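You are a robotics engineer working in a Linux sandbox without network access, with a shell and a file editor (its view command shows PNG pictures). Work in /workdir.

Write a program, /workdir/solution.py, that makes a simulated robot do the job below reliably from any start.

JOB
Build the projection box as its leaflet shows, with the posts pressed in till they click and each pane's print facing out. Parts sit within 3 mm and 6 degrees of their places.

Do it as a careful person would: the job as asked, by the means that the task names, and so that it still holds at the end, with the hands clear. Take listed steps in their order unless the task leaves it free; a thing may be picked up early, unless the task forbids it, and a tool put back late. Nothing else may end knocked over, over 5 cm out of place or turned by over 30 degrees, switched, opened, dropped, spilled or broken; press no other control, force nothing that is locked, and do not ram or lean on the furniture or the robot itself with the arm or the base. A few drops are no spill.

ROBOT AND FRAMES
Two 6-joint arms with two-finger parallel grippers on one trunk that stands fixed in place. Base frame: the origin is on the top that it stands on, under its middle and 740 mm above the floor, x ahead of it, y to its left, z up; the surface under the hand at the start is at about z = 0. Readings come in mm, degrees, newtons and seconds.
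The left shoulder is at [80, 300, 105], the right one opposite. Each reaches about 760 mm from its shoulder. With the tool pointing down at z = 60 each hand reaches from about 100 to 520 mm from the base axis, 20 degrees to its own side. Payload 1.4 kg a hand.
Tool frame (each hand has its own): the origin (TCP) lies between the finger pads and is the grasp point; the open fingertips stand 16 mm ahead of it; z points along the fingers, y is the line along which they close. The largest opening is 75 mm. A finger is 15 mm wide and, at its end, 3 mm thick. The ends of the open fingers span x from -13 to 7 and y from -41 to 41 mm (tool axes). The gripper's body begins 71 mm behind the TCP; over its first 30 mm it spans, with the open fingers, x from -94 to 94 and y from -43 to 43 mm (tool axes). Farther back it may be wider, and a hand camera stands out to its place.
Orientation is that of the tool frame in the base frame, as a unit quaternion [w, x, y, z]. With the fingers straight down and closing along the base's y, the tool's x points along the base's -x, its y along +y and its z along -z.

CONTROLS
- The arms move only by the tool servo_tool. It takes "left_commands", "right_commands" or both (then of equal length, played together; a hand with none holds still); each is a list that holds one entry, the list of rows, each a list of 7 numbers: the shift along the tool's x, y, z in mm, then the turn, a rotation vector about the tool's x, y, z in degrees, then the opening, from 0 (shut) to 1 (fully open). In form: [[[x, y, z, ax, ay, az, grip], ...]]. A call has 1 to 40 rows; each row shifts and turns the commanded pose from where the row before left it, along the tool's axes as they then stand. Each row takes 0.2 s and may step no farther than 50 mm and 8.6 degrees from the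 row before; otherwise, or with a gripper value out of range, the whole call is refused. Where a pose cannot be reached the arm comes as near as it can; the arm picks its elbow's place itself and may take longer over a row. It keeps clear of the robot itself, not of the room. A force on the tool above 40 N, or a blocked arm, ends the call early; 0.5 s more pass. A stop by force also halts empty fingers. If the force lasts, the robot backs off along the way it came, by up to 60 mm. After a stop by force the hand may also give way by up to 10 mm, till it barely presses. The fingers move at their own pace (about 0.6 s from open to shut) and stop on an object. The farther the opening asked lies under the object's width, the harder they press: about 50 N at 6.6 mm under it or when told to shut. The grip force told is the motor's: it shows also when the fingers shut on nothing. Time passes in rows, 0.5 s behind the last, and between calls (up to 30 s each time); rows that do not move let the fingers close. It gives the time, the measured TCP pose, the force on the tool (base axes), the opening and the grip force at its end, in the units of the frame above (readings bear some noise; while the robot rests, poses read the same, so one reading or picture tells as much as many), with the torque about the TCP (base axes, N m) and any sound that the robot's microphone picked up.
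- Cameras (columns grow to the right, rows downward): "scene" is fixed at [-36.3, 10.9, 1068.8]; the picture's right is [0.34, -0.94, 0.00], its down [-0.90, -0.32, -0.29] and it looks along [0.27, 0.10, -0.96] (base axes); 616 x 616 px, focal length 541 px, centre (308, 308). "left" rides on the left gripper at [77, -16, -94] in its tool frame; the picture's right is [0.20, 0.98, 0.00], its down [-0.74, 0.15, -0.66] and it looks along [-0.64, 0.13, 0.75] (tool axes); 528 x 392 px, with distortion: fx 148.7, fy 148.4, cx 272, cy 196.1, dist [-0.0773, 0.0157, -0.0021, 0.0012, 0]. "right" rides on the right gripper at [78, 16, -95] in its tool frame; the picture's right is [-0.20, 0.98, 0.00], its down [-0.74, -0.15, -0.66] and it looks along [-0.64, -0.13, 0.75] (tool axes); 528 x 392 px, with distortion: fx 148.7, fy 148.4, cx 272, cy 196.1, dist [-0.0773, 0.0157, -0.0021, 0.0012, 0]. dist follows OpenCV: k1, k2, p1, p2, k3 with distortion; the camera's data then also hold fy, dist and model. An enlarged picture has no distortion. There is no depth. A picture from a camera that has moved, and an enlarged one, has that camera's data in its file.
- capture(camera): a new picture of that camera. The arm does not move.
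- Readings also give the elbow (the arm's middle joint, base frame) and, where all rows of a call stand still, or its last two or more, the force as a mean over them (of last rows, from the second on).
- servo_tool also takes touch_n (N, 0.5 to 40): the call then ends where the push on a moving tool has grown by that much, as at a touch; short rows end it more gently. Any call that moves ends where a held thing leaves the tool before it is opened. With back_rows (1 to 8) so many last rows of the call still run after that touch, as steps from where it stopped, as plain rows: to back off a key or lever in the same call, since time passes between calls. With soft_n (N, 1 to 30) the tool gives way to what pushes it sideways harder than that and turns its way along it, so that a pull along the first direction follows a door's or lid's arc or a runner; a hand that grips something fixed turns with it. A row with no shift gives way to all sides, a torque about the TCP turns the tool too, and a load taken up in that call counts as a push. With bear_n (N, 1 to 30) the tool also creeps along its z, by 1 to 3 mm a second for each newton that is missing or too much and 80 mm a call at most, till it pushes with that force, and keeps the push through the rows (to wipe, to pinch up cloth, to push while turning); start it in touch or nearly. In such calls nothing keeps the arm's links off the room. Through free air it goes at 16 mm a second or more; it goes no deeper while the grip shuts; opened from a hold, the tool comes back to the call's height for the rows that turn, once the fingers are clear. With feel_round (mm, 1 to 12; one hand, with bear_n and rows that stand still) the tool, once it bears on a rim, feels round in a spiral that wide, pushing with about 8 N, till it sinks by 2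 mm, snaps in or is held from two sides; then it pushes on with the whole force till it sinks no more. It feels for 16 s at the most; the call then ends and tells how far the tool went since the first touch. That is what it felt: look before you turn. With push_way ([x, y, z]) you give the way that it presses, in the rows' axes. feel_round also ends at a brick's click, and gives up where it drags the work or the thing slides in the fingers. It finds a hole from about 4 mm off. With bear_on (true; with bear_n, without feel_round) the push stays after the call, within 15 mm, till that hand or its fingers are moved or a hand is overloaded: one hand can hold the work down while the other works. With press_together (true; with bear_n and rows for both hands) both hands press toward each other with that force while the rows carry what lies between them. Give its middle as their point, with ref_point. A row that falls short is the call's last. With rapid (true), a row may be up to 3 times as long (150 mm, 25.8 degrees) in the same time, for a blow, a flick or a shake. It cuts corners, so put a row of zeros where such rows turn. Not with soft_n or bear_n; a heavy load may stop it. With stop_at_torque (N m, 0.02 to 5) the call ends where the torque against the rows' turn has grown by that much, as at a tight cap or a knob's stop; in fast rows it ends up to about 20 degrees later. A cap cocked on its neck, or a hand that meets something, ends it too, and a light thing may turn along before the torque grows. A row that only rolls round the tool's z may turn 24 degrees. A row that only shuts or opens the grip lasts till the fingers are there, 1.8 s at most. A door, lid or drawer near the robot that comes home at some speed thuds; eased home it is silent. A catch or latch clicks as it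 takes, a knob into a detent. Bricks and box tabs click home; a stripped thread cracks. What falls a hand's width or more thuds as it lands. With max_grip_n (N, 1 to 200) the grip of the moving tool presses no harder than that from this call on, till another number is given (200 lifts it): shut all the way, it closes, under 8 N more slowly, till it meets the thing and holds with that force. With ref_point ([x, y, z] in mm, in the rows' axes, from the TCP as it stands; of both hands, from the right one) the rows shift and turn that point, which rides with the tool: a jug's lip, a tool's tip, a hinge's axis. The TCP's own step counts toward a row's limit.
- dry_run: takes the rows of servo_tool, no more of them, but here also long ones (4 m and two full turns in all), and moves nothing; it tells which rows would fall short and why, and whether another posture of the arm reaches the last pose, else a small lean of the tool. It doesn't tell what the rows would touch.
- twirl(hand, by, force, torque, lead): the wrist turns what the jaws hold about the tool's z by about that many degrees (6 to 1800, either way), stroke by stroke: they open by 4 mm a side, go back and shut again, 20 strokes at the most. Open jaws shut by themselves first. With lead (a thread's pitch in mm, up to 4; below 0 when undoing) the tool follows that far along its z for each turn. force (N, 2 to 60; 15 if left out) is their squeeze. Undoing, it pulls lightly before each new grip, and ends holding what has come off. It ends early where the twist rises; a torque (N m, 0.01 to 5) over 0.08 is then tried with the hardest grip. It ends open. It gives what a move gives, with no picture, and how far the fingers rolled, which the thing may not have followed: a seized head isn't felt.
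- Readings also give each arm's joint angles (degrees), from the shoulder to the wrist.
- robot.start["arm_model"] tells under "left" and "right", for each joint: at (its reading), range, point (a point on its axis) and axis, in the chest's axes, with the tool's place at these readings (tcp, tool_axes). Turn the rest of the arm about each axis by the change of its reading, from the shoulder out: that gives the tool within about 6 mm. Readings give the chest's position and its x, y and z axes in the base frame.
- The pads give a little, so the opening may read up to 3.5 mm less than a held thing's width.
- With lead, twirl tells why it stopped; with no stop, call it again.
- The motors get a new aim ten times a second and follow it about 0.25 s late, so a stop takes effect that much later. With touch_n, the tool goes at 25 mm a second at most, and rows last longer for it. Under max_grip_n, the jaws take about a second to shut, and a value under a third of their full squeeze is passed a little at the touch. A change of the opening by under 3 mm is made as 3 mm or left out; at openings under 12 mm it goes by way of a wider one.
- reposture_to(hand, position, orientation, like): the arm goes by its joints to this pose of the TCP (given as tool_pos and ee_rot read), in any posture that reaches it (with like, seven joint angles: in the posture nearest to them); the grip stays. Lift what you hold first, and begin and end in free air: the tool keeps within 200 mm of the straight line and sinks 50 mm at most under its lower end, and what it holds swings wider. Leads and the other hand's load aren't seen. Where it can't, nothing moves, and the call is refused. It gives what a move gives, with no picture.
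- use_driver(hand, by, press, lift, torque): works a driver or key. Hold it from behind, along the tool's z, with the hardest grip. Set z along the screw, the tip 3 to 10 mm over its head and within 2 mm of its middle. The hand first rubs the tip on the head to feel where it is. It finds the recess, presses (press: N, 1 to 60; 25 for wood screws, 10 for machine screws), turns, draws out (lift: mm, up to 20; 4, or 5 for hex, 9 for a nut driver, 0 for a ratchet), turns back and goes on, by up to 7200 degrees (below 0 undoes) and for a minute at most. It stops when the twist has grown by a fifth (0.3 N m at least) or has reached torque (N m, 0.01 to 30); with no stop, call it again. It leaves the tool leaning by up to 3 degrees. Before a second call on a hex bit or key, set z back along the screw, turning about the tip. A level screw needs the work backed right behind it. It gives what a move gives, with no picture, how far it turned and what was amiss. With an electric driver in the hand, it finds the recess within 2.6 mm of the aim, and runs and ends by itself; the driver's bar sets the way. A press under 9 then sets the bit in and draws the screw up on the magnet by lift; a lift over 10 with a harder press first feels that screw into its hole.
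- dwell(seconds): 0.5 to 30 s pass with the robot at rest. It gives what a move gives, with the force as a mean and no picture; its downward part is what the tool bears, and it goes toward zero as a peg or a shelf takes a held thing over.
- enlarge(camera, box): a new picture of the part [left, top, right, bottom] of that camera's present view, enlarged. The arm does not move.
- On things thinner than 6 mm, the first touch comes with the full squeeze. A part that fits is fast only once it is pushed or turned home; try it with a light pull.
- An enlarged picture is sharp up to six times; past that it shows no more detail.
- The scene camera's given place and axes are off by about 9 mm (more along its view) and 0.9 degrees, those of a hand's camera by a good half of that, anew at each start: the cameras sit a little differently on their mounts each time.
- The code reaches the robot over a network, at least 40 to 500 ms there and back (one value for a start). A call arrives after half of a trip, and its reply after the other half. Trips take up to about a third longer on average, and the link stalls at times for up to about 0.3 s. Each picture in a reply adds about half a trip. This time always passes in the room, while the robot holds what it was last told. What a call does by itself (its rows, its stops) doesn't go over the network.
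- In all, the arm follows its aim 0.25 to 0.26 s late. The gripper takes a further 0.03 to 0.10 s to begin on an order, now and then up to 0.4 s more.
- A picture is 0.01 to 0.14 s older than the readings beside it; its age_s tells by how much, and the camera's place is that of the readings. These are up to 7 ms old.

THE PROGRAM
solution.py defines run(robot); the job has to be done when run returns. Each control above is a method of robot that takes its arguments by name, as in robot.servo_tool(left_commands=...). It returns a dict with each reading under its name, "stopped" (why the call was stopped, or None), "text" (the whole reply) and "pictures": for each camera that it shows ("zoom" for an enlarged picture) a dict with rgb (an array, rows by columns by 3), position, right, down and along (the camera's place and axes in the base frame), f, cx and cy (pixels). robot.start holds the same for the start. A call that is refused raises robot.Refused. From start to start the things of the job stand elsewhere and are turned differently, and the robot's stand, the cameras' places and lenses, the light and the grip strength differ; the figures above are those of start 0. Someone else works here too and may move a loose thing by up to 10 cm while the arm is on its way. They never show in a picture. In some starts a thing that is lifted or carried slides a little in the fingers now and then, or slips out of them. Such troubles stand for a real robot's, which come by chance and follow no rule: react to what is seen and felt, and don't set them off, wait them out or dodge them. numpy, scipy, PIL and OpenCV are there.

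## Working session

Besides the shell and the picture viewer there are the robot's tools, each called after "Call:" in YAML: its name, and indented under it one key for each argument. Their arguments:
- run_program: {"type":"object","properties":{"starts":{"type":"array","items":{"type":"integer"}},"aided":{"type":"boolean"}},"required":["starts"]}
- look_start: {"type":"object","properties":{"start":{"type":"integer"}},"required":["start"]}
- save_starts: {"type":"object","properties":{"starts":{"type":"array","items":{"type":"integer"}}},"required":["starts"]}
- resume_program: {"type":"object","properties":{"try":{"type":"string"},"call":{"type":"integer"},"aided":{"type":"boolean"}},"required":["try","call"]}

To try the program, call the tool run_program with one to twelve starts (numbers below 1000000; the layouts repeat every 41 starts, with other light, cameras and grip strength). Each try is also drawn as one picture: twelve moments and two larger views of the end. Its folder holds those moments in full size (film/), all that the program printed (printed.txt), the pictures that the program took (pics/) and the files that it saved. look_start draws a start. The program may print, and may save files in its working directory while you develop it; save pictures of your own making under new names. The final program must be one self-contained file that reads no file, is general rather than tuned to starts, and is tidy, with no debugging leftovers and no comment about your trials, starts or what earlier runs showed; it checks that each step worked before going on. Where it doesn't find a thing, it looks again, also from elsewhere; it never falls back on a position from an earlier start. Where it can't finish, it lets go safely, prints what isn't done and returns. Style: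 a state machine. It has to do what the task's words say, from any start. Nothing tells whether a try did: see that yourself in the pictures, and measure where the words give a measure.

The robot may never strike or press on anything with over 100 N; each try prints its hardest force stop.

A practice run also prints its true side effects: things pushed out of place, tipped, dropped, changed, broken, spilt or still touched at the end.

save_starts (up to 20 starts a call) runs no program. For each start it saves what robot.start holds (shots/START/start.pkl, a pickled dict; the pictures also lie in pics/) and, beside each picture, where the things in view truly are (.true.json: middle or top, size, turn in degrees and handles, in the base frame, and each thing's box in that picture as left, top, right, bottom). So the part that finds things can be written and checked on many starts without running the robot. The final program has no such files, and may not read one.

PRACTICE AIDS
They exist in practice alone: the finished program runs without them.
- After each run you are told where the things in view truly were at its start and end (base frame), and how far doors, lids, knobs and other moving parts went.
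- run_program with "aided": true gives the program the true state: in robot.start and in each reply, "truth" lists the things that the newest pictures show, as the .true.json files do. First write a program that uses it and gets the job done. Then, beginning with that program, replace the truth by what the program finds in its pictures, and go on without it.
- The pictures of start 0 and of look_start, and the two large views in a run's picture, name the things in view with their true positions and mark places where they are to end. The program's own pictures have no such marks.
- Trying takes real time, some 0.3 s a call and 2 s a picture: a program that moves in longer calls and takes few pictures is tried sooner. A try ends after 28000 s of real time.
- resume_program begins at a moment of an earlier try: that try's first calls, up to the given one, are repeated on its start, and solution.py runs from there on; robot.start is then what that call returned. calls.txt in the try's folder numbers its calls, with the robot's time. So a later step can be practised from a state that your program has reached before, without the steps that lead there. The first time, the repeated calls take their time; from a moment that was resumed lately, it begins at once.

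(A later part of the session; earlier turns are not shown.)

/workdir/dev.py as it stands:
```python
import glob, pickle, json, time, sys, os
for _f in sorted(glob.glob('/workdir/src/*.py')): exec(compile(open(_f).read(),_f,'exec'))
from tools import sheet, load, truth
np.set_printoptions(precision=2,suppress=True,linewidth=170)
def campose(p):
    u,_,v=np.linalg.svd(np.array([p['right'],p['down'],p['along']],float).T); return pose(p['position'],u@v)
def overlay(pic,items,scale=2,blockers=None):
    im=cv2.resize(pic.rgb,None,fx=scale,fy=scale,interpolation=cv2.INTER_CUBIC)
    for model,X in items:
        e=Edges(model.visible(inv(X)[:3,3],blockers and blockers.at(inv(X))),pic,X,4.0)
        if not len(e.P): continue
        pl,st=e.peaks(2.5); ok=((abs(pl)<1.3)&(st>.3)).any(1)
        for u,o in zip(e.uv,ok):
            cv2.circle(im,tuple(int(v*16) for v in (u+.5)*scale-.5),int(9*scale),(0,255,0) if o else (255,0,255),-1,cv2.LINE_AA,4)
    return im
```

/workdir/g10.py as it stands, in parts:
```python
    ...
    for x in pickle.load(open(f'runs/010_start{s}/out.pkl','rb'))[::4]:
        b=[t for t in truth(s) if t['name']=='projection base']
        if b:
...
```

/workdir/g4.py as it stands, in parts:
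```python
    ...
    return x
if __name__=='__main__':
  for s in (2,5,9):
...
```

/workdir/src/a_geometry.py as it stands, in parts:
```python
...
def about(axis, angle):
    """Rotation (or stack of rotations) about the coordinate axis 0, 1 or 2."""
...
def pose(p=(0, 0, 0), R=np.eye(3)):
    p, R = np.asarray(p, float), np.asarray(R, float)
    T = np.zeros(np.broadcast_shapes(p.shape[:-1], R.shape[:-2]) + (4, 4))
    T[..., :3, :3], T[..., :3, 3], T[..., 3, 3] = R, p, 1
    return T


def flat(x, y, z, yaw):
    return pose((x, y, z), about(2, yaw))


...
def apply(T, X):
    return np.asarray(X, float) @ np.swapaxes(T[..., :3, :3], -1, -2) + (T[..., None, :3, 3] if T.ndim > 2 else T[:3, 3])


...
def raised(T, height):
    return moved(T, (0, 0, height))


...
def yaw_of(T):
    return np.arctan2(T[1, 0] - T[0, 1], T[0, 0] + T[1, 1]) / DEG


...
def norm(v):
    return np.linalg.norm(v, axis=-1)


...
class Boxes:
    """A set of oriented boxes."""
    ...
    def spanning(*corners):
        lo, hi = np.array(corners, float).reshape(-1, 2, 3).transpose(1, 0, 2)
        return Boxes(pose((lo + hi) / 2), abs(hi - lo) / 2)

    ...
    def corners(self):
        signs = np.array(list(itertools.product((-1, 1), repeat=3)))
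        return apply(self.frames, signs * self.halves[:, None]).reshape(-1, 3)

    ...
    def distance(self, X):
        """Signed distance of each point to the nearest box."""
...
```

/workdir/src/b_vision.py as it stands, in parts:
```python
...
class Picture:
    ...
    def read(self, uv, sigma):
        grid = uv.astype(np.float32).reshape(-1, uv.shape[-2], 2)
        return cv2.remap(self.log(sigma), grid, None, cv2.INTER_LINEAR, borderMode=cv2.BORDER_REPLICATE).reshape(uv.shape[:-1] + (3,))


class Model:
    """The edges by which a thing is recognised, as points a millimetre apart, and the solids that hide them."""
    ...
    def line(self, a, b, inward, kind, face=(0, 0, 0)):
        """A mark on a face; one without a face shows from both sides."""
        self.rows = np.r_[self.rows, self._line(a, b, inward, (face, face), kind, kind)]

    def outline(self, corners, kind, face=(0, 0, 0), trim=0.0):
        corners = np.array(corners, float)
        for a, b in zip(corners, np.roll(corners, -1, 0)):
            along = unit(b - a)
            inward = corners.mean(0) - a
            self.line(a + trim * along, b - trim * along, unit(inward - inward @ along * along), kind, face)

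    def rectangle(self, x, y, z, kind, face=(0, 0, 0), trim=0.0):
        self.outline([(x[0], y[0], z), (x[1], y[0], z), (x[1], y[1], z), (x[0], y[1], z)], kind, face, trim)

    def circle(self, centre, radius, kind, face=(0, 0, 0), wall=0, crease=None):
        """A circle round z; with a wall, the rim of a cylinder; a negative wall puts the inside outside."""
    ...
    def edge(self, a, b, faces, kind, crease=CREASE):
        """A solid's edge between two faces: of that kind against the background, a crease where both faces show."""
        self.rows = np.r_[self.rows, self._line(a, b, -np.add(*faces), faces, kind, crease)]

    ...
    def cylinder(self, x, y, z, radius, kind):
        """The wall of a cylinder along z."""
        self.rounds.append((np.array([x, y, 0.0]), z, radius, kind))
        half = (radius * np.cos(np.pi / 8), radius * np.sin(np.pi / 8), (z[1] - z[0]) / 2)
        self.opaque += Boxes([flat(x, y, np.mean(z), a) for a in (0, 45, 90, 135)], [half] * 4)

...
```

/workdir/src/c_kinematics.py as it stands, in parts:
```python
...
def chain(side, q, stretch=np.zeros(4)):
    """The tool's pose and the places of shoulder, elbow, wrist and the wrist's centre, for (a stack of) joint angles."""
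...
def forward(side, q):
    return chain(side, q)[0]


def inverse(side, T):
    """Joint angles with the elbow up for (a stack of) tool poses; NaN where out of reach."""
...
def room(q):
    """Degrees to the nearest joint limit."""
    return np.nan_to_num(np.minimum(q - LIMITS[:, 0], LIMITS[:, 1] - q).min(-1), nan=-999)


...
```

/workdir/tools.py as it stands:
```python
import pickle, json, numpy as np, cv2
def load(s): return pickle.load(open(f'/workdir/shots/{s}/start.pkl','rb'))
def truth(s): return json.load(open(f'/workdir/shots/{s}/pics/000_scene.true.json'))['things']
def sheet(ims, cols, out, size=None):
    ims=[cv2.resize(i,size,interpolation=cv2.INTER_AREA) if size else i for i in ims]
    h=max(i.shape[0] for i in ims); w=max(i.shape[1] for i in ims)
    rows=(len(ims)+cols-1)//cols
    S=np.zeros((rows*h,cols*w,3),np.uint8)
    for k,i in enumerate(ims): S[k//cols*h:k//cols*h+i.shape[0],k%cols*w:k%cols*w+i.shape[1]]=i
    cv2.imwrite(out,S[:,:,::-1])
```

```bash
cd /workdir; cat > src/e_space.py <<'EOF'


# ----------------------------------------------------------------------------- room for the arms

LINK_RADII = np.array([45, 42, 42, 42, 42, 45, 38, 38, 38, 38, 38, 45, 45, 48], float)
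FINGER_ROWS = (((-10, -3.5, 3), 12, 4), ((-19, -9, 2), 2, 5.5), ((-29, -15, -1), -12, 8), ((-43, -23, -4), -28, 11),
               ((-82, -57, -32, -8), -52, 16))
TIPS = 18
CLUTTER = 28.0


def hand_spheres(side, width):
    """Spheres (x, y, z, radius) in the tool's frame that cover fingers, gripper and camera; the fingertips come first."""
    fingers = [(x, s * (width / 2 + r), z, r) for xs, z, r in FINGER_ROWS for x in xs for s in (-1, 1)]
    body = [(x, y, -83, 22) for x in (-78, -45, -12) for y in (-26, 0, 26)] + [(-44, 0, z, 35) for z in (-110, -138)]
    camera = [(0, 0, -124, 14), (28, -7 * side, -122, 14), (55, -12 * side, -118, 14), (87, -18 * side, -107, 23)]
    return np.array(fingers + body + camera, float)


def placed(spheres, T):
    centres = apply(T, spheres[:, :3])
    return np.concatenate([centres, np.broadcast_to(spheres[:, 3:], centres.shape[:-1] + (1,))], -1)


def link_spheres(side, q):
    shoulder, elbow, wrist, centre = np.moveaxis(chain(side, q)[1], -2, 0)
    kink = elbow + about(2, -side * q[..., 0]) @ about(1, q[..., 1] + q[..., 2] - 90) @ (45.0, 0, 60)
    centres = np.stack([shoulder + (elbow - shoulder) * t for t in np.linspace(0, 1, 6)]
                       + [kink + (wrist - kink) * t for t in np.linspace(0, 1, 6)] + [(wrist + centre) / 2, centre], -2)
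    return np.concatenate([centres, np.broadcast_to(LINK_RADII[:, None], centres.shape[:-1] + (1,))], -1)


def gap_between(a, b):
    """The least gap between two sets of spheres, or between stacks of such sets."""
    A, B = a[..., :3].astype(np.float32), b[..., :3].astype(np.float32)
    squares = (A * A).sum(-1)[..., :, None] + (B * B).sum(-1)[..., None, :] - 2 * A @ np.swapaxes(B, -1, -2)
    return (np.sqrt(np.maximum(squares, 0)) - a[..., :, None, 3].astype(np.float32) - b[..., None, :, 3].astype(np.float32)).min((-1, -2))


def cubes(spheres, scale=0.8):
    return Boxes(pose(spheres[:, :3]), scale * spheres[:, 3:] * np.ones(3))


class Space:
    """What one arm, with what it holds, can run into: boxes, the other arm's spheres, the table, low clutter and itself."""

    def __init__(self, side, calibration, boxes, other, width, load=np.zeros((0, 4)), floor=CLUTTER):
        self.side, self.calibration, self.boxes, self.other, self.floor = side, calibration, boxes, other, floor
        self.hand = np.r_[hand_spheres(side, width), load]
        self.bare = len(self.hand) - len(load)

    def clearance(self, q):
        q = np.asarray(q, float)
        links, hand = link_spheres(self.side, q), placed(self.hand, self.calibration.tool(self.side, q))
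        spheres = np.concatenate([links[..., 3:, :], hand], -2)
        low = hand[..., 2] - hand[..., 3]
        gaps = [(self.boxes.distance(spheres[..., :3]) - spheres[..., 3]).min(-1),
                low[..., :TIPS].min(-1) - self.floor, low[..., TIPS:self.bare].min(-1) - CLUTTER,
                low[..., self.bare:].min(-1, initial=999) - self.floor, (links[..., 5:, 2] - links[..., 5:, 3]).min(-1) - CLUTTER,
                gap_between(spheres[..., 8:, :], links[..., :5, :]) - 8, gap_between(hand, links[..., 5:10, :]) + 5]
        if len(self.other):
            gaps.append(gap_between(spheres, self.other))
        return np.nan_to_num(np.min(gaps, 0), nan=-999)


class Router:
    """Finds a way between two postures that keeps a margin, except near its ends."""

    WEIGHTS = np.array([7.0, 7.0, 6.0, 4.5, 3.5, 2.2])

    def __init__(self, space, start, goal, margin=25.0):
        self.space, self.ends, self.margin = space, np.array([start, goal]), margin
        self.slack = np.minimum(space.clearance(self.ends), margin) - 1.5

    def length(self, a, b):
        return norm((b - a) * self.WEIGHTS)

    def free(self, a, b):
        """How far the straight way from a to b is free, as a fraction."""
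        t = np.linspace(0, 1, int(self.length(a, b) / 14) + 2)
        q = a + (b - a) * t[:, None]
        need = np.minimum((self.slack + 0.12 * self.length(q[:, None], self.ends)).min(1), self.margin)
        bad = self.space.clearance(q) < need
        return t[max(bad.argmax() - 2, 0)] if bad.any() else 1.0

    def route(self, tries=400):
        start, goal = self.ends
        if self.free(start, goal) == 1:
            return [goal]
        trees = [([start], [-1]), ([goal], [-1])]
        for k in range(tries):
            if k % 3:
                q = self.ends[k % 2] + RANDOM.normal(size=6) * RANDOM.choice((60, 150, 300)) / self.WEIGHTS
            else:
                q = start + (goal - start) * RANDOM.random() + (0, -20, -20, 0, 0, 0) + RANDOM.normal(size=6) * 100 / self.WEIGHTS
            q = np.clip(q, np.maximum(LIMITS[:, 0] + 4, (-110, -60, 10, -80, 10, -114)), LIMITS[:, 1] - 4)
            for turn, (nodes, parents) in enumerate(trees[::1 if k % 2 else -1]):
                near = int(self.length(np.array(nodes), q).argmin())
                part = self.free(nodes[near], q)
                if part == 0:
                    break
                q = nodes[near] + (q - nodes[near]) * part
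                nodes.append(q)
                parents.append(near)
                if turn == 1 and part == 1:
                    return self.shortened(self.branch(*trees[0])[::-1] + self.branch(*trees[1])[1:])[1:]
        return None

    @staticmethod
    def branch(nodes, parents):
        k, path = len(nodes) - 1, []
        while k >= 0:
            path.append(nodes[k])
            k = parents[k]
        return path

    def shortened(self, path):
        for _ in range(25):
            if len(path) > 2:
                i, j = np.sort(RANDOM.choice(len(path) - 1, 2, replace=False))
                a, b = (path[k] + (path[k + 1] - path[k]) * RANDOM.random() for k in (i, j))
                if self.free(a, b) == 1:
                    path = path[:i + 1] + [a, b] + path[j + 1:]
        short, k = [path[0]], 0
        while k < len(path) - 1:
            k = next((j for j in range(len(path) - 1, k + 1, -1) if self.free(path[k], path[j]) == 1), k + 1)
            short.append(path[k])
        return short
EOF
cat > src/f_shapes.py <<'EOF'


# ----------------------------------------------------------------------------- the kit's parts

BASE_TOP, POST_HEIGHT, POST_PLACE = 18.0, 100.0, 65.0
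CORNERS = list(itertools.product((-1, 1), repeat=2))


class Shape:
    """A kind of part: its edges, its solids, the turns that leave it the same and the ways to hold it."""

    def __init__(self, model, solid, turns=1):
        self.model, self.solid = model, solid
        self.turns = pose(R=about(2, np.arange(turns) * 360 / turns))
        self.corners = solid.corners()
        self.middle = (self.corners.min(0) + self.corners.max(0)) / 2
        skin = solid.skin(18)
        self.spheres = np.column_stack([skin, np.full(len(skin), 1.0)])
        self.grasps, self.widths, self.costs = np.zeros((0, 4, 4)), np.zeros(0), np.zeros(0)

    def pinch(self, points, across, along, pitches, width, cost, turns=(0,), reach=10):
        """Adds grasps that close across an axis at these points, with the fingers pitched about it."""
        hand = np.r_[hand_spheres(1, width + 4), hand_spheres(-1, width + 4)]
        for point, pitch, flip in itertools.product(points, pitches, (1, -1)):
            y = flip * np.array(across, float)
            z = rot(np.multiply(across, pitch)) @ along
            R = np.column_stack([np.cross(y, z), y, z])
            backs = np.arange(0, reach + 1, 2.0)
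            G = pose(point - R @ (-3, 0, 3) - backs[:, None] * z, R)
            clear = (self.solid.distance(apply(G, hand[:, :3])) - hand[:, 3]).min(1) > 1.5
            if clear.any():
                self.grasps = np.r_[self.grasps, pose(R=about(2, turns)) @ G[clear.argmax()]]
                self.widths = np.r_[self.widths, [width] * len(turns)]
                self.costs = np.r_[self.costs, [cost + 0.05 * backs[clear.argmax()]] * len(turns)]
        return self


def base_model():
    model = Model()
    model.rectangle((-99.9, 99.9), (-99.9, 99.9), BASE_TOP - 0.1, BRIGHT, EZ, 5)
    for x, y in np.array(CORNERS) * POST_PLACE:
        model.rectangle((x - 6.35, x + 6.35), (y - 6.35, y + 6.35), BASE_TOP, DARK, EZ)
    model.rectangle((80, 94), (-35, 35), BASE_TOP + 0.6, GREEN, EZ)
    model.rectangle((-35, 35), (-94, -80), BASE_TOP + 0.6, BLUE, EZ)
    for y in (-12, 12):
        model.cylinder(20, y, (19, 29), 3.6, DARK)
        model.circle((20, y, 29), 3.6, DARK, EZ, 1, -1)
    return model


def base_shape():
    return Shape(base_model(), Boxes.spanning((-100, -100, 0), (100, 100, BASE_TOP), (16, -16, BASE_TOP), (24, 16, 30)))


def block_shape():
    model = Model()
    profile = np.array([(-36, 0, 0), (36, 0, 0), (36, 0, 54), (4, 0, 54), (4, 0, 22), (-36, 0, 22)], float)
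    faces = [-EZ, EX, EZ, -EX, EZ, -EX]
    for k, (a, b) in enumerate(zip(profile, np.roll(profile, -1, 0))):
        for s in (-1, 1):
            model.edge(a + 24 * s * EY, b + 24 * s * EY, (faces[k], s * EY), ORANGE)
        model.edge(a - 24 * EY, a + 24 * EY, (faces[k - 1], faces[k]), ORANGE if k != 4 else -1)
    model.circle((-16, 0, 22), 6.25, DARK, EZ)
    model.opaque = Boxes.spanning((-36, -24, 0), (36, 24, 22), (4, -24, 0), (36, 24, 54))
    shape = Shape(model, model.opaque)
    shape.pinch([(20, 0, 39)], EY, -EZ, range(-165, 181, 15), 48, 0.0)
    shape.pinch([(20, 0, 41)], EX, -EZ, range(-105, 106, 15), 32, 0.2)
    shape.pinch([(20, 0, 13), (-20, 0, 11)], EY, -EZ, range(-150, 181, 30), 48, 1.0)
    shape.pinch([(20, 0, 27)], EZ, -EX, range(-120, 121, 30), 54, 1.0)
    return shape


def boss_shape():
    model = Model()
    model.cylinder(0, 0, (0, 21), 14, ORANGE)
    model.circle((0, 0, 21.5), 13.5, ORANGE, EZ, 1, CREASE)
    model.circle((0, 0, 0), 14, ORANGE, -EZ, 1, CREASE)
    model.cylinder(0, 0, (-16.8, 0), 6, ORANGE)
    model.circle((0, 0, -16.8), 6, ORANGE, -EZ, 1, CREASE)
    model.circle((0, 0, -18), 4.8, ORANGE, -EZ, 1, CREASE)
    solid = Boxes([flat(0, 0, 11, a) for a in (0, 45)] + [flat(0, 0, -9, 0)], [(11.5, 11.5, 11)] * 2 + [(5.5, 5.5, 9)])
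    shape, turns = Shape(model, solid, 12), np.arange(0, 180, 30)
    shape.pinch([(0, 0, 16)], EY, -EZ, range(-60, 61, 15), 28, 0.0, turns)
    shape.pinch([(0, 0, 11)], EY, -EZ, [s * a for a in range(75, 166, 15) for s in (-1, 1)] + [180], 28, 0.2, turns)
    shape.pinch([(0, 0, -13)], EY, EZ, range(-60, 61, 30), 12, 0.6, turns)
    return shape


def post_shape():
    model = Model()
    for x, y in CORNERS:
        lo, hi = np.sort([[1.9 * x, 1.9 * y, 0], [10 * x, 10 * y, POST_HEIGHT - 1.4]], 0)
        model.box(lo, hi, DARK, skip=lambda a, b: min(abs(a[0]), abs(a[1])) < 5 and a[2] != b[2], opaque=False)
    model.opaque += Boxes.spanning((-10, -10, 0), (10, 10, POST_HEIGHT - 1.4))
    model.box((-6, -6, -10.8), (6, 6, 0), DARK, skip=lambda a, b: a[2] == b[2] == 0)
    model.cylinder(0, 0, (POST_HEIGHT, 110.5), 3, CREASE)
    model.circle((0, 0, 112), 1.5, CREASE, EZ)
    model.circle((0, 0, 110.5), 3, CREASE, EZ)
    shape = Shape(model, Boxes.spanning((-10, -10, 0), (10, 10, POST_HEIGHT), (-3, -3, -12), (3, 3, 112)), 4)
    shape.pinch([(0, 0, 85)], EY, -EZ, range(-130, 131, 10), 20, 0.0, (0, 90))
    shape.pinch([(0, 0, 50), (0, 0, 15)], EY, EX, [a + b for a in range(-45, 46, 15) for b in (0, 180)], 20, 0.8, (0, 90))
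    return shape


def pane_shape(solid_kind, sheet_kind):
    model = Model()
    model.outline([(-59.5, 0, 0), (59.5, 0, 0), (59.5, 0, 96), (-59.5, 0, 96)], sheet_kind, trim=1)
    model.box((-40, -3.5, 82), (40, 3.5, 98), solid_kind)
    shape = Shape(model, Boxes.spanning((-59.5, -1.5, 0), (59.5, 1.5, 96), (-40, -3.5, 82), (40, 3.5, 98)))
    shape.pinch([(0, 0, 90)], EY, -EZ, range(-70, 71, 10), 7, 0.0)
    shape.pinch([(-28, 0, 90), (28, 0, 90)], EY, -EZ, range(-70, 71, 10), 7, 0.3)
    shape.pinch([(x, 0, z) for x in (-47, 47) for z in (15, 60)], EY, -EZ, range(-150, 181, 30), 3, 1.0, reach=0)
    return shape


def top_shape():
    model = Model()
    model.rectangle((-79, 79), (-79, 79), 1.5, PALE_YELLOW, trim=4)
    for x, y in np.array(CORNERS) * POST_PLACE:
        model.circle((x, y, 1.5), 3.35, PALE_YELLOW, wall=-1)
    model.box((-28, 40, 3), (28, 50, 21.5), YELLOW)
    model.rectangle((-36, 36), (-24, 24), 3, STROKE)
    model.line((4, -24, 3), (4, 24, 3), EX, STROKE)
    model.circle((-16, 0, 3), 14, STROKE)
    shape = Shape(model, Boxes.spanning((-79, -79, 0), (79, 79, 3), (-28, 40, 3), (28, 50, 21)))
    shape.pinch([(0, 45, 13)], EY, -EZ, range(-70, 71, 10), 10, 0.0)
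    shape.pinch([(0, 45, 13)], EX, -EZ, range(-70, 71, 10), 56, 0.4)
    edges = [(65, 0), (-65, 0), (0, -65), (40, 65), (-40, 65), (65, -40), (-65, -40)]
    shape.pinch([(x, y, 1.5) for x, y in edges], EZ, EX, range(0, 360, 30), 3, 1.0, reach=0)
    return shape
EOF
cat > tmp/reach.py <<'EOF'
import sys; sys.path.insert(0,'/workdir')
from dev import *
t0=time.time()
S=dict(base=base_shape(),block=block_shape(),boss=boss_shape(),post=post_shape(),blue=pane_shape(BLUE,PALE_BLUE),top=top_shape()); S['green']=S['blue']
print({k:(len(s.grasps),len(s.spheres)) for k,s in S.items()},time.time()-t0)
class Nominal:
    def tool(self,side,q,push=0): return forward(side,q)
    def readings(self,side,T,push=0): return inverse(side,T)
CAL=Nominal()
def layout(s):
    th=truth(s); g=lambda n:[t for t in th if t['name']==n]; out={}
    def P(t,sh):
        T=flat(*t['centre'],t['yaw']); 
        if sh=='boss' and t['tilt']>45: T=T@pose(R=about(1,t['tilt']))
        return T@pose(-S[sh].middle)
    for k,n in dict(base='projection base',block='orange step block',boss='orange round boss',blue='blue pane',green='green pane',top='yellow pane').items():
        if g(n): out[k]=(S[k],P(g(n)[0],k))
    for i,t in enumerate(g('grooved post')): out['post%d'%i]=(S['post'],P(t,'post'))
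    lf=g('projection box leaflet')[0]; Lf=flat(lf['centre'][0]-96.5,lf['centre'][1],0,lf['yaw']+90)
    fixed=Boxes([Lf@pose((64,0,146),about(1,31.5))],[(4,215,155)])+Boxes.spanning((Lf[0,3]+185,-900,0),(1000,900,900),(-60,-55,0),(55,55,700))
    for y in (-300,300): fixed+=Boxes.spanning((10,y-110,0),(110,y+110,22),(10,y-50,0),(110,y+50,75))
    rb=min(t['centre'][1] for t in g('parts board')); fixed+=Boxes.spanning((-500,-1200,0),(1000,min(rb-270,-400),900))
    return out,fixed
TARGET=dict(block=(flat(0,0,18,0),12),boss=(flat(-16,0,40,0),18),blue=(flat(0,-65,18,0),100),green=(flat(65,0,18,90),100),top=(flat(0,0,118,0),12))
for i,(x,y) in enumerate(CORNERS): TARGET['post%d'%i]=(flat(65*x,65*y,18,0),12)
def boxes(W,fixed,skip):
    b=fixed
    for k,(sh,T) in W.items():
        if k!=skip: b=b+sh.solid.at(T)
    return b
def feasible(side,sh,T,bx,lifts,extra,room_=5,marg=3):
    ok=np.zeros(len(sh.grasps),bool)
    tools=np.stack([raised(T,h)@sh.grasps for h in lifts]+[T@sh.grasps@pose((0,0,-35))],1); q=inverse(side,tools); r=room(q).min(1)
    for w in np.unique(sh.widths):
        i=np.flatnonzero((r>room_)&(sh.widths==w))
        if len(i): ok[i]=Space(side,CAL,bx,[],min(w+extra,75),floor=5).clearance(q[i]).min(1)>marg
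    return ok
def tilt(T): return np.degrees(np.arccos(-T[...,2,2]))
if __name__=='__main__':
  from collections import Counter; C=Counter()
  for s in range(41):
    W,fixed=layout(s); B=W['base'][1]; line='%2d (%3d %4d %4d)'%(s,B[0,3],B[1,3],yaw_of(B))
    for k in ['block','boss','post0','post1','post2','post3','blue','green','top']:
        if k not in W: line+=' '+k+':?'; continue
        sh,T=W[k]; bx=boxes(W,fixed,k); Tg,d=TARGET[k]; Tg=B@Tg; res={}
        for side in (1,-1):
            pk=feasible(side,sh,T,bx,(0,45),24); pl=np.any([feasible(side,sh,Tg@u,bx,(0,d/2,d+25),10) for u in sh.turns],0)&(sh.costs<.9)
            res[side]=(pk,pl)
        tl=tilt(sh.grasps); best=lambda m:tl[m].min() if m.any() else None
        dr=[best(a&b) for a,b in res.values() if (a&b).any()]; pl={s_:best(res[s_][1]) for s_ in res}
        if dr: tag='%2d'%min(dr); C[k[:4],'direct']+=1
        elif not any(r[0].any() for r in res.values()): tag='NOPICK'; C[k[:4],tag]+=1
        elif not any(r[1].any() for r in res.values()): tag='NOPLACE'; C[k[:4],tag]+=1
        else: tag='R'; C[k[:4],'re']+=1
        line+=' %s:%s(%s/%s)'%(k[:2],tag,*['-' if v is None else '%d'%round(v) for v in pl.values()])
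        W[k]=(sh,Tg)
    print(line)
  print(sorted(C.items()))
EOF
time python3 tmp/reach.py
```

```text
{'base': (0, 350), 'block': (138, 98), 'boss': (84, 60), 'post': (220, 90), 'blue': (136, 136), 'top': (103, 220), 'green': (136, 136)} 0.11202263832092285
 0 (217  118  -81) bl: 0(0/15) bo:NOPICK(-/-) po:20(0/20) po:29(0/40) po: 9(0/0) po:R(0/20) bl:29(30/30) gr:R(50/40) to: 9(10/30)
 1 (262  167  -45) bl: 0(0/30) bo:NOPICK(-/-) po:20(0/20) po:20(0/-) po:20(0/20) po:R(0/-) bl:29(20/60) gr:R(-/30) to: 9(10/-)
 2 (281  103  101) bl: 0(0/15) bo:NOPICK(-/-) po:20(10/20) po: 9(0/10) po:39(0/45) po:45(0/20) bl:R(30/50) gr:59(30/60) to: 9(10/20)
 3 (206   60  -91) bl: 0(0/0) bo:NOPICK(-/-) po:20(0/20) po:39(0/20) po: 9(0/0) po: 9(10/10) bl:29(20/30) gr:NOPLACE(-/-) to: 9(10/20)
 4 (203   38  147) bl: 0(0/0) bo:NOPICK(-/-) po:20(0/20) po: 9(10/0) po:45(0/20) po:R(-/20) bl:R(20/-) gr:R(40/-) to:R(20/10)
 5 (331   51 -166) bl: 0(0/15) bo:NOPICK(-/-) po:39(10/40) po:20(20/20) po:59(0/20) po: 9(10/10) bl:R(30/40) gr:R(30/40) to:20(20/20)
 6 (210   67  153) bl:15(0/0) bo:NOPICK(-/-) po:20(0/20) po: 0(10/0) po:20(0/20) po: 0(30/0) bl:R(20/-) gr:R(40/-) to:R(10/10)
 7 (246    4  105) bl: 0(0/0) bo:NOPLACE(-/-) po: 9(20/10) po: 9(10/0) po:59(0/20) po: 9(0/10) bl:R(30/40) gr:R(-/40) to: 9(10/10)
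 8 (231   91  -73) bl: 0(0/15) bo:NOPICK(-/-) po:20(0/20) po:20(0/30) po: 9(0/10) po:R(0/20) bl:29(20/30) gr:R(-/30) to: 9(10/30)
 9 (253 -210 -159) bl:29(30/0) bo:NOPICK(-/-) po: 9(20/0) po: 0(-/0) po: 0(20/0) po: 9(-/0) bl:R(-/30) gr:R(40/-) to:R(-/10)Traceback (most recent call last):
  File "/workdir/tmp/reach.py", line 42, in <module>
    W,fixed=layout(s); B=W['base'][1]; line='%2d (%3d %4d %4d)'%(s,B[0,3],B[1,3],yaw_of(B))
            ~~~~~~^^^
  File "/workdir/tmp/reach.py", line 19, in layout
    lf=g('projection box leaflet')[0]; Lf=flat(lf['centre'][0]-96.5,lf['centre'][1],0,lf['yaw']+90)
       ~~~~~~~~~~~~~~~~~~~~~~~~~~~^^^
IndexError: list index out of range

real	0m4.671s
user	0m4.354s
sys	0m0.214s
```

```bash
cd /workdir; python3 - <<'EOF'
import re
s=open('src/f_shapes.py').read()
s=s.replace("solid = Boxes([flat(0, 0, 11, a) for a in (0, 45)] + [flat(0, 0, -9, 0)], [(11.5, 11.5, 11)] * 2 + [(5.5, 5.5, 9)])","solid = Boxes([flat(0, 0, 11, a) for a in (0, 60, 120)] + [flat(0, 0, -9, 0)], [(12.2, 7, 11)] * 3 + [(4.5, 4.5, 9)])")
open('src/f_shapes.py','w').write(s)
s=open('tmp/reach.py').read()
s=s.replace("th=truth(s); g=","th=truth(s)\n    for f in glob.glob(f'/workdir/shots/{s}/pics/*.true.json')+glob.glob(f'/workdir/shots/{s+41}/pics/*.true.json'): th+=[t for t in json.load(open(f))['things'] if not any(t['name']==u['name'] and t['centre']==u['centre'] for u in th)]\n    th.append(dict(name='projection box leaflet',centre=[600,0,0],yaw=-90)); g=")
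open('tmp/reach.py','w').write(s)
EOF
time python3 tmp/reach.py
```

```text
{'base': (0, 350), 'block': (138, 98), 'boss': (348, 62), 'post': (220, 90), 'blue': (136, 136), 'top': (103, 220), 'green': (136, 136)} 0.12627100944519043
 0 (217  118  -81) bl: 0(0/15) bo:NOPLACE(-/-) po:20(0/20) po:29(0/40) po: 9(0/0) po:R(0/20) bl:29(30/30) gr:R(50/40) to: 9(10/30)
 1 (262  167  -45) bl: 0(0/30) bo:NOPLACE(-/-) po:20(0/20) po:20(0/-) po:20(0/20) po:R(0/-) bl:29(20/60) gr:R(-/30) to: 9(10/-)
 2 (281  103  101) bl: 0(0/15) bo:NOPLACE(-/-) po:20(10/20) po: 9(0/10) po:39(0/45) po:45(0/20) bl:R(30/50) gr:59(30/60) to: 9(10/20)
 3 (206   60  -91) bl: 0(0/0) bo:NOPLACE(-/-) po:20(0/20) po:39(0/20) po: 9(0/0) po: 9(10/10) bl:29(20/30) gr:NOPLACE(-/-) to: 9(10/20)
 4 (203   38  147) bl: 0(0/0) bo:NOPICK(-/-) po:20(0/20) po: 9(10/0) po:45(0/20) po:R(-/20) bl:R(20/-) gr:R(40/-) to:R(20/10)
 5 (331   51 -166) bl: 0(0/15) bo:NOPLACE(-/-) po:39(10/40) po:20(20/20) po:59(0/20) po: 9(10/10) bl:R(30/40) gr:R(30/40) to:20(20/20)
 6 (210   67  153) bl:15(0/0) bo:NOPLACE(-/-) po:20(0/20) po: 0(10/0) po:20(0/20) po: 0(30/0) bl:R(20/-) gr:R(40/-) to:R(10/10)
 7 (246    4  105) bl: 0(0/0) bo:NOPLACE(-/-) po: 9(20/10) po: 9(10/0) po:59(0/20) po: 9(0/10) bl:R(30/40) gr:R(-/40) to: 9(10/10)
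 8 (231   91  -73) bl: 0(0/15) bo:NOPLACE(-/-) po:20(0/20) po:20(0/30) po: 9(0/10) po:R(0/20) bl:29(20/30) gr:R(-/30) to: 9(10/30)
 9 (253 -210 -159) bl:29(30/0) bo:NOPLACE(-/-) po: 9(20/0) po: 0(-/0) po: 0(20/0) po: 9(-/0) bl:R(-/30) gr:R(40/-) to:R(-/10)
10 (375  155  -21) bl: 0(0/30) bo:NOPLACE(-/-) po:20(0/20) po:20(0/-) po:29(10/30) po:R(10/-) bl:29(20/-) gr:R(-/50) to: 9(10/-)
11 (374   97   97) bl: 0(0/30) bo:NOPLACE(-/-) po:20(20/30) po:20(10/20) po:29(10/60) po:39(0/30) bl:R(50/60) gr:59(30/60) to:20(20/30)
12 (294   92  163) bl: 0(0/15) bo:NOPICK(-/-) po:29(0/30) po: 9(10/10) po:45(0/30) po: 9(0/10) bl:R(20/-) gr:29(40/30) to: 9(10/20)
13 (264  157  178) bl: 0(0/15) bo:NOPLACE(-/-) po: 9(0/45) po:20(10/20) po:20(0/30) po: 9(0/10) bl:R(30/-) gr:29(40/30) to: 9(10/30)
14 (260  194   86) bl: 0(0/30) bo:NOPLACE(-/-) po: 9(0/30) po:20(0/20) po:20(0/-) po:R(0/-) bl:R(-/50) gr:R(20/-) to: 9(10/30)
15 (231   62  -29) bl:R(0/0) bo:NOPLACE(-/-) po: 0(0/0) po:20(0/20) po: 9(10/0) po:20(0/20) bl:R(30/-) gr:R(60/30) to: 9(10/20)
16 (242  126  172) bl: 0(0/15) bo:NOPLACE(-/-) po:20(0/40) po:20(10/10) po:29(0/30) po: 9(0/10) bl:R(30/-) gr:29(30/30) to: 9(10/20)
17 (264 -170 -152) bl: 0(30/0) bo:NOPLACE(-/-) po: 9(20/0) po: 0(-/0) po: 0(20/0) po: 9(-/0) bl:R(-/20) gr:R(40/-) to:29(-/10)
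18 (287  125 -108) bl: 0(0/15) boss:? po:20(0/30) po:29(0/40) po: 9(0/10) po:R(0/20) bl:29(-/30) gr:50(30/-) to: 9(10/30)
19 (267  146  174) bl: 0(0/15) bo:NOPLACE(-/-) po: 9(0/40) po:20(10/20) po:29(0/30) po: 9(0/10) bl:R(20/-) gr:29(40/30) to: 9(10/20)
20 (222  129   85) bl: 0(0/15) bo:NOPLACE(-/-) po: 9(0/10) po: 9(0/10) po:29(0/30) po:R(10/30) bl:R(40/40) gr:R(30/-) to:R(10/20)
21 (385  129   91) bl: 0(0/45) bo:NOPLACE(-/-) po:20(20/40) po:20(10/20) po:29(10/70) po:39(0/60) bl:R(60/-) gr:R(30/-) to:20(10/40)
22 (312  -33  -62) bl: 0(0/0) bo:NOPLACE(-/-) po: 9(0/10) po:59(0/20) po: 0(20/0) po: 9(30/10) bl:R(30/60) gr:29(-/20) to:R(20/20)
23 (329  167  135) bl: 0(0/30) bo:NOPLACE(-/-) po:20(10/40) po:20(0/20) po:39(0/45) po:R(0/30) bl:R(30/-) gr:50(-/50) to:R(10/30)
24 (252   45  -40) bl:R(0/0) bo:NOPLACE(-/-) po: 0(0/0) po:20(0/20) po:45(10/0) po:20(10/20) bl:39(30/-) gr:R(-/30) to:R(10/20)
25 (271  133   10) bl: 0(0/30) bo:NOPLACE(-/-) po: 9(0/10) po:20(0/30) po:29(10/30) po:45(0/-) bl:39(40/40) gr:R(30/50) to: 9(10/50)
26 (336  165   19) bl: 0(0/45) bo:NOPLACE(-/-) po: 9(0/20) po:20(0/40) po:29(10/40) po:39(0/-) bl:39(40/40) gr:R(40/-) to: 9(10/50)
27 (300  169 -164) bl: 0(0/30) bo:NOPLACE(-/-) po:20(0/60) po:20(10/40) po:29(0/40) po:45(0/20) bl:R(30/-) gr:39(30/40) to: 9(10/40)
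28 (302  168 -142) bl: 0(0/30) bo:NOPLACE(-/-) po:20(0/45) po:20(0/40) po:29(0/30) po:45(0/20) bl:50(-/50) gr:50(20/60) to:29(10/30)
29 (334  187  -90) bl: 0(0/30) bo:NOPLACE(-/-) po: 9(0/45) po:20(0/60) po:20(0/20) po:44(10/40) bl:39(-/40) gr:39(30/60) to: 9(10/50)
30 (336 -230   78) bl: 0(45/0) bo:NOPLACE(-/-) po: 0(-/0) po: 0(45/0) po: 9(45/10) po: 9(30/0) bl:59(-/60) gr:R(60/30) to:R(50/10)
31 (242 -144  161) bl:15(15/0) bo:NOPLACE(-/-) po: 9(30/0) po: 0(45/0) po: 0(10/0) po: 0(30/0) bl:R(40/50) gr:R(30/30) to:39(40/10)
32 (337  178  115) bl: 0(0/45) bo:NOPLACE(-/-) po: 9(10/40) po:20(0/20) po:29(0/60) po:39(0/40) bl:R(30/-) gr:R(30/-) to:R(10/50)
33 (277 -179  107) bl: 0(30/0) bo:NOPLACE(-/-) po: 0(45/0) po: 0(40/0) po: 0(20/0) po: 0(20/0) bl:R(40/-) gr:R(-/30) to:NOPICK(30/10)
34 (261  131  -57) bl: 0(0/15) bo:NOPLACE(-/-) po: 9(0/20) po:20(0/60) po: 9(0/10) po:R(0/30) bl:29(20/40) gr:R(-/30) to:R(10/30)
35 (373 -148 -112) bl: 0(45/0) bo:NOPLACE(-/-) po: 9(20/0) po:20(-/20) po: 0(40/0) po: 9(-/10) bl:R(50/30) gr:29(60/30) to:R(-/20)
36 (289  123 -174) bl:R(0/15) bo:NOPLACE(-/-) po: 9(0/45) po:20(10/30) po:29(0/30) po: 9(0/10) bl:R(30/-) gr:29(30/30) to: 9(10/30)
37 (366  136   89) bl: 0(0/30) bo:NOPLACE(-/-) po:20(10/40) po:20(10/20) po:29(10/70) po:45(0/-) bl:R(60/60) gr:R(20/-) to: 9(10/30)
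38 (333  116  179) bl: 0(0/15) bo:NOPLACE(-/-) po: 9(0/45) po:20(20/30) po:29(0/30) po: 9(0/10) bl:R(30/-) gr:29(30/30) to:20(20/30)
39 (361  133   84) bl: 0(0/30) bo:NOPLACE(-/-) po:20(10/30) po:20(0/20) po:39(10/-) po:45(0/-) bl:R(-/60) gr:R(20/-) to: 9(10/30)
40 (322 -199  157) bl:29(30/0) bo:NOPLACE(-/-) po: 9(45/10) po: 0(70/0) po: 0(20/0) po: 0(45/0) bl:R(50/30) gr:R(50/30) to:39(-/10)
[(('bloc', 'direct'), 38), (('bloc', 're'), 3), (('blue', 'direct'), 13), (('blue', 're'), 28), (('boss', 'NOPICK'), 2), (('boss', 'NOPLACE'), 38), (('gree', 'NOPLACE'), 1), (('gree', 'direct'), 15), (('gree', 're'), 25), (('post', 'direct'), 154), (('post', 're'), 10), (('top', 'NOPICK'), 1), (('top', 'direct'), 29), (('top', 're'), 11)]
real	0m24.379s
user	0m23.286s
sys	0m0.587s
```

```bash
cd /workdir; sed -i 's/shape.pinch(\[(0, 0, 16)\]/shape.pinch([(0, 0, 19)]/; s/range(-70, 71, 10), 7, 0.0/range(-80, 81, 5), 7, 0.0/; s/range(-70, 71, 10), 7, 0.3/range(-100, 101, 10), 7, 0.3/' src/f_shapes.py; cat > tmp/reach2.py <<'EOF'
from reach import *
for s in range(41):
    W,fixed=layout(s); B=W['base'][1]; line='%2d (%3d %4d %4d)'%(s,B[0,3],B[1,3],yaw_of(B))
    for k in ['block','boss','post0','post1','post2','post3','blue','green','top']:
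        if k not in W: continue
        sh,T=W[k]; bx=boxes(W,fixed,k); Tg,d=TARGET[k]; Tg=B@Tg
        if k in('blue','green'):
            line+='  '+k
            for low in (0,45):
                best=(-99,)
                for side in (1,-1):
                    tools=np.stack([raised(Tg,h)@sh.grasps for h in (low,50,80,115)],1); q=inverse(side,tools); r=room(q).min(1)
                    c=Space(side,CAL,bx,[],17,floor=5).clearance(np.nan_to_num(q)).min(1); r[(c<3)|(sh.costs>.9)&(low==0)]=-99
                    i=np.minimum(r,12-tilt(sh.grasps)/30).argmax(); best=max(best,(min(r[i],12-tilt(sh.grasps)[i]/30),r[i],side,tilt(sh.grasps)[i]))
                line+=' [r%3d s%2d t%3d]'%best[1:]
        W[k]=(sh,Tg)
    print(line)
EOF
cd tmp; python3 reach2.py
```

```text
{'base': (0, 350), 'block': (138, 98), 'boss': (348, 62), 'post': (220, 90), 'blue': (184, 136), 'top': (103, 220), 'green': (184, 136)} 0.14940810203552246
 0 (217  118  -81)  blue [r 15 s-1 t 29] [r 15 s-1 t 29]  green [r 11 s-1 t 39] [r 11 s-1 t 39]
 1 (262  167  -45)  blue [r 12 s 1 t 24] [r 12 s 1 t 24]  green [r 16 s-1 t 34] [r 16 s-1 t 34]
 2 (281  103  101)  blue [r 13 s 1 t 34] [r 13 s 1 t 34]  green [r 11 s 1 t 29] [r 11 s 1 t 29]
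 3 (206   60  -91)  blue [r 13 s-1 t 24] [r 13 s-1 t 24]  green [r 12 s 1 t 50] [r 12 s 1 t 50]
 4 (203   38  147)  blue [r 13 s 1 t 24] [r 13 s 1 t 24]  green [r 11 s 1 t 39] [r 11 s 1 t 39]
 5 (331   51 -166)  blue [r 11 s 1 t 34] [r 11 s 1 t 34]  green [r 12 s 1 t 24] [r 12 s 1 t 24]
 6 (210   67  153)  blue [r 12 s 1 t 24] [r 12 s 1 t 24]  green [r 16 s-1 t 29] [r 16 s-1 t 29]
 7 (246    4  105)  blue [r 17 s 1 t 29] [r 17 s 1 t 29]  green [r 14 s-1 t 39] [r 14 s-1 t 39]
 8 (231   91  -73)  blue [r 13 s 1 t 24] [r 13 s 1 t 24]  green [r 15 s-1 t 34] [r 15 s-1 t 34]
 9 (253 -210 -159)  blue [r 14 s-1 t 29] [r 14 s-1 t 29]  green [r 23 s 1 t 39] [r 23 s 1 t 39]
10 (375  155  -21)  blue [r 13 s 1 t 24] [r 13 s 1 t 24]  green [r 32 s-1 t 50] [r 32 s-1 t 50]
11 (374   97   97)  blue [r 11 s 1 t 45] [r 11 s 1 t 39]  green [r 16 s 1 t 29] [r 16 s 1 t 29]
12 (294   92  163)  blue [r 14 s 1 t 24] [r 14 s 1 t 24]  green [r 15 s-1 t 29] [r 15 s-1 t 29]
13 (264  157  178)  blue [r 13 s 1 t 29] [r 13 s 1 t 29]  green [r 12 s-1 t 29] [r 12 s-1 t 29]
14 (260  194   86)  blue [r 34 s-1 t 50] [r 34 s-1 t 50]  green [r 14 s 1 t 29] [r 14 s 1 t 29]
15 (231   62  -29)  blue [r 15 s 1 t 29] [r 15 s 1 t 29]  green [r 11 s-1 t 24] [r 11 s-1 t 24]
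16 (242  126  172)  blue [r 13 s 1 t 29] [r 13 s 1 t 29]  green [r 14 s-1 t 29] [r 14 s-1 t 29]
17 (264 -170 -152)  blue [r 11 s-1 t 24] [r 11 s-1 t 24]  green [r 22 s 1 t 39] [r 22 s 1 t 39]
18 (287  125 -108)  blue [r 15 s-1 t 29] [r 15 s-1 t 29]  green [r 16 s 1 t 29] [r 16 s 1 t 29]
19 (267  146  174)  blue [r 15 s 1 t 29] [r 15 s 1 t 29]  green [r 14 s-1 t 29] [r 14 s-1 t 29]
20 (222  129   85)  blue [r 15 s-1 t 34] [r 15 s-1 t 34]  green [r 12 s 1 t 29] [r 12 s 1 t 29]
21 (385  129   91)  blue [r 25 s-1 t 59] [r 11 s 1 t 50]  green [r 13 s 1 t 24] [r 13 s 1 t 24]
22 (312  -33  -62)  blue [r 19 s 1 t 29] [r 19 s 1 t 29]  green [r 14 s-1 t 24] [r 14 s-1 t 24]
23 (329  167  135)  blue [r 11 s 1 t 24] [r 11 s 1 t 24]  green [r 36 s-1 t 50] [r 36 s-1 t 50]
24 (252   45  -40)  blue [r 12 s 1 t 24] [r 12 s 1 t 24]  green [r 12 s-1 t 24] [r 12 s-1 t 24]
25 (271  133   10)  blue [r 13 s 1 t 39] [r 13 s-1 t 39]  green [r 10 s 1 t 34] [r 10 s 1 t 34]
26 (336  165   19)  blue [r 13 s-1 t 39] [r 13 s-1 t 39]  green [r 13 s 1 t 39] [r 13 s 1 t 39]
27 (300  169 -164)  blue [r 11 s 1 t 29] [r 11 s 1 t 29]  green [r 13 s 1 t 29] [r 13 s 1 t 29]
28 (302  168 -142)  blue [r 28 s-1 t 50] [r 28 s-1 t 50]  green [r 13 s 1 t 24] [r 13 s 1 t 24]
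29 (334  187  -90)  blue [r 21 s-1 t 39] [r 21 s-1 t 39]  green [r 15 s 1 t 29] [r 15 s 1 t 29]
30 (336 -230   78)  blue [r  8 s-1 t 59] [r  9 s-1 t 70]  green [r 13 s-1 t 29] [r 13 s-1 t 29]
31 (242 -144  161)  blue [r 10 s 1 t 34] [r 10 s 1 t 34]  green [r 13 s-1 t 29] [r 13 s-1 t 29]
32 (337  178  115)  blue [r 11 s 1 t 34] [r 11 s 1 t 34]  green [r 13 s 1 t 29] [r 13 s 1 t 29]
33 (277 -179  107)  blue [r 24 s 1 t 39] [r 24 s 1 t 39]  green [r 11 s-1 t 24] [r 11 s-1 t 24]
34 (261  131  -57)  blue [r 13 s 1 t 24] [r 13 s 1 t 24]  green [r 13 s-1 t 29] [r 13 s-1 t 29]
35 (373 -148 -112)  blue [r 15 s-1 t 29] [r 15 s-1 t 29]  green [r 12 s-1 t 29] [r 12 s-1 t 29]
36 (289  123 -174)  blue [r 12 s 1 t 29] [r 12 s 1 t 29]  green [r 12 s-1 t 29] [r 12 s-1 t 29]
37 (366  136   89)  blue [r 19 s-1 t 55] [r 19 s-1 t 55]  green [r 14 s 1 t 24] [r 14 s 1 t 24]
38 (333  116  179)  blue [r 12 s 1 t 24] [r 12 s 1 t 24]  green [r 17 s-1 t 34] [r 17 s-1 t 34]
39 (361  133   84)  blue [r 27 s-1 t 50] [r 27 s-1 t 50]  green [r 14 s 1 t 24] [r 14 s 1 t 24]
40 (322 -199  157)  blue [r 13 s-1 t 39] [r 12 s 1 t 39]  green [r 13 s-1 t 29] [r 13 s-1 t 29]
```

```bash
cd /workdir; python3 -c "
from tools import *
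sheet([load(s)['pictures']['scene']['rgb'] for s in (4,7,9,12,14,18,23,30,33,42,44,83)],4,'tmp/a.png',(462,462))"
```

```text
(no output)
```

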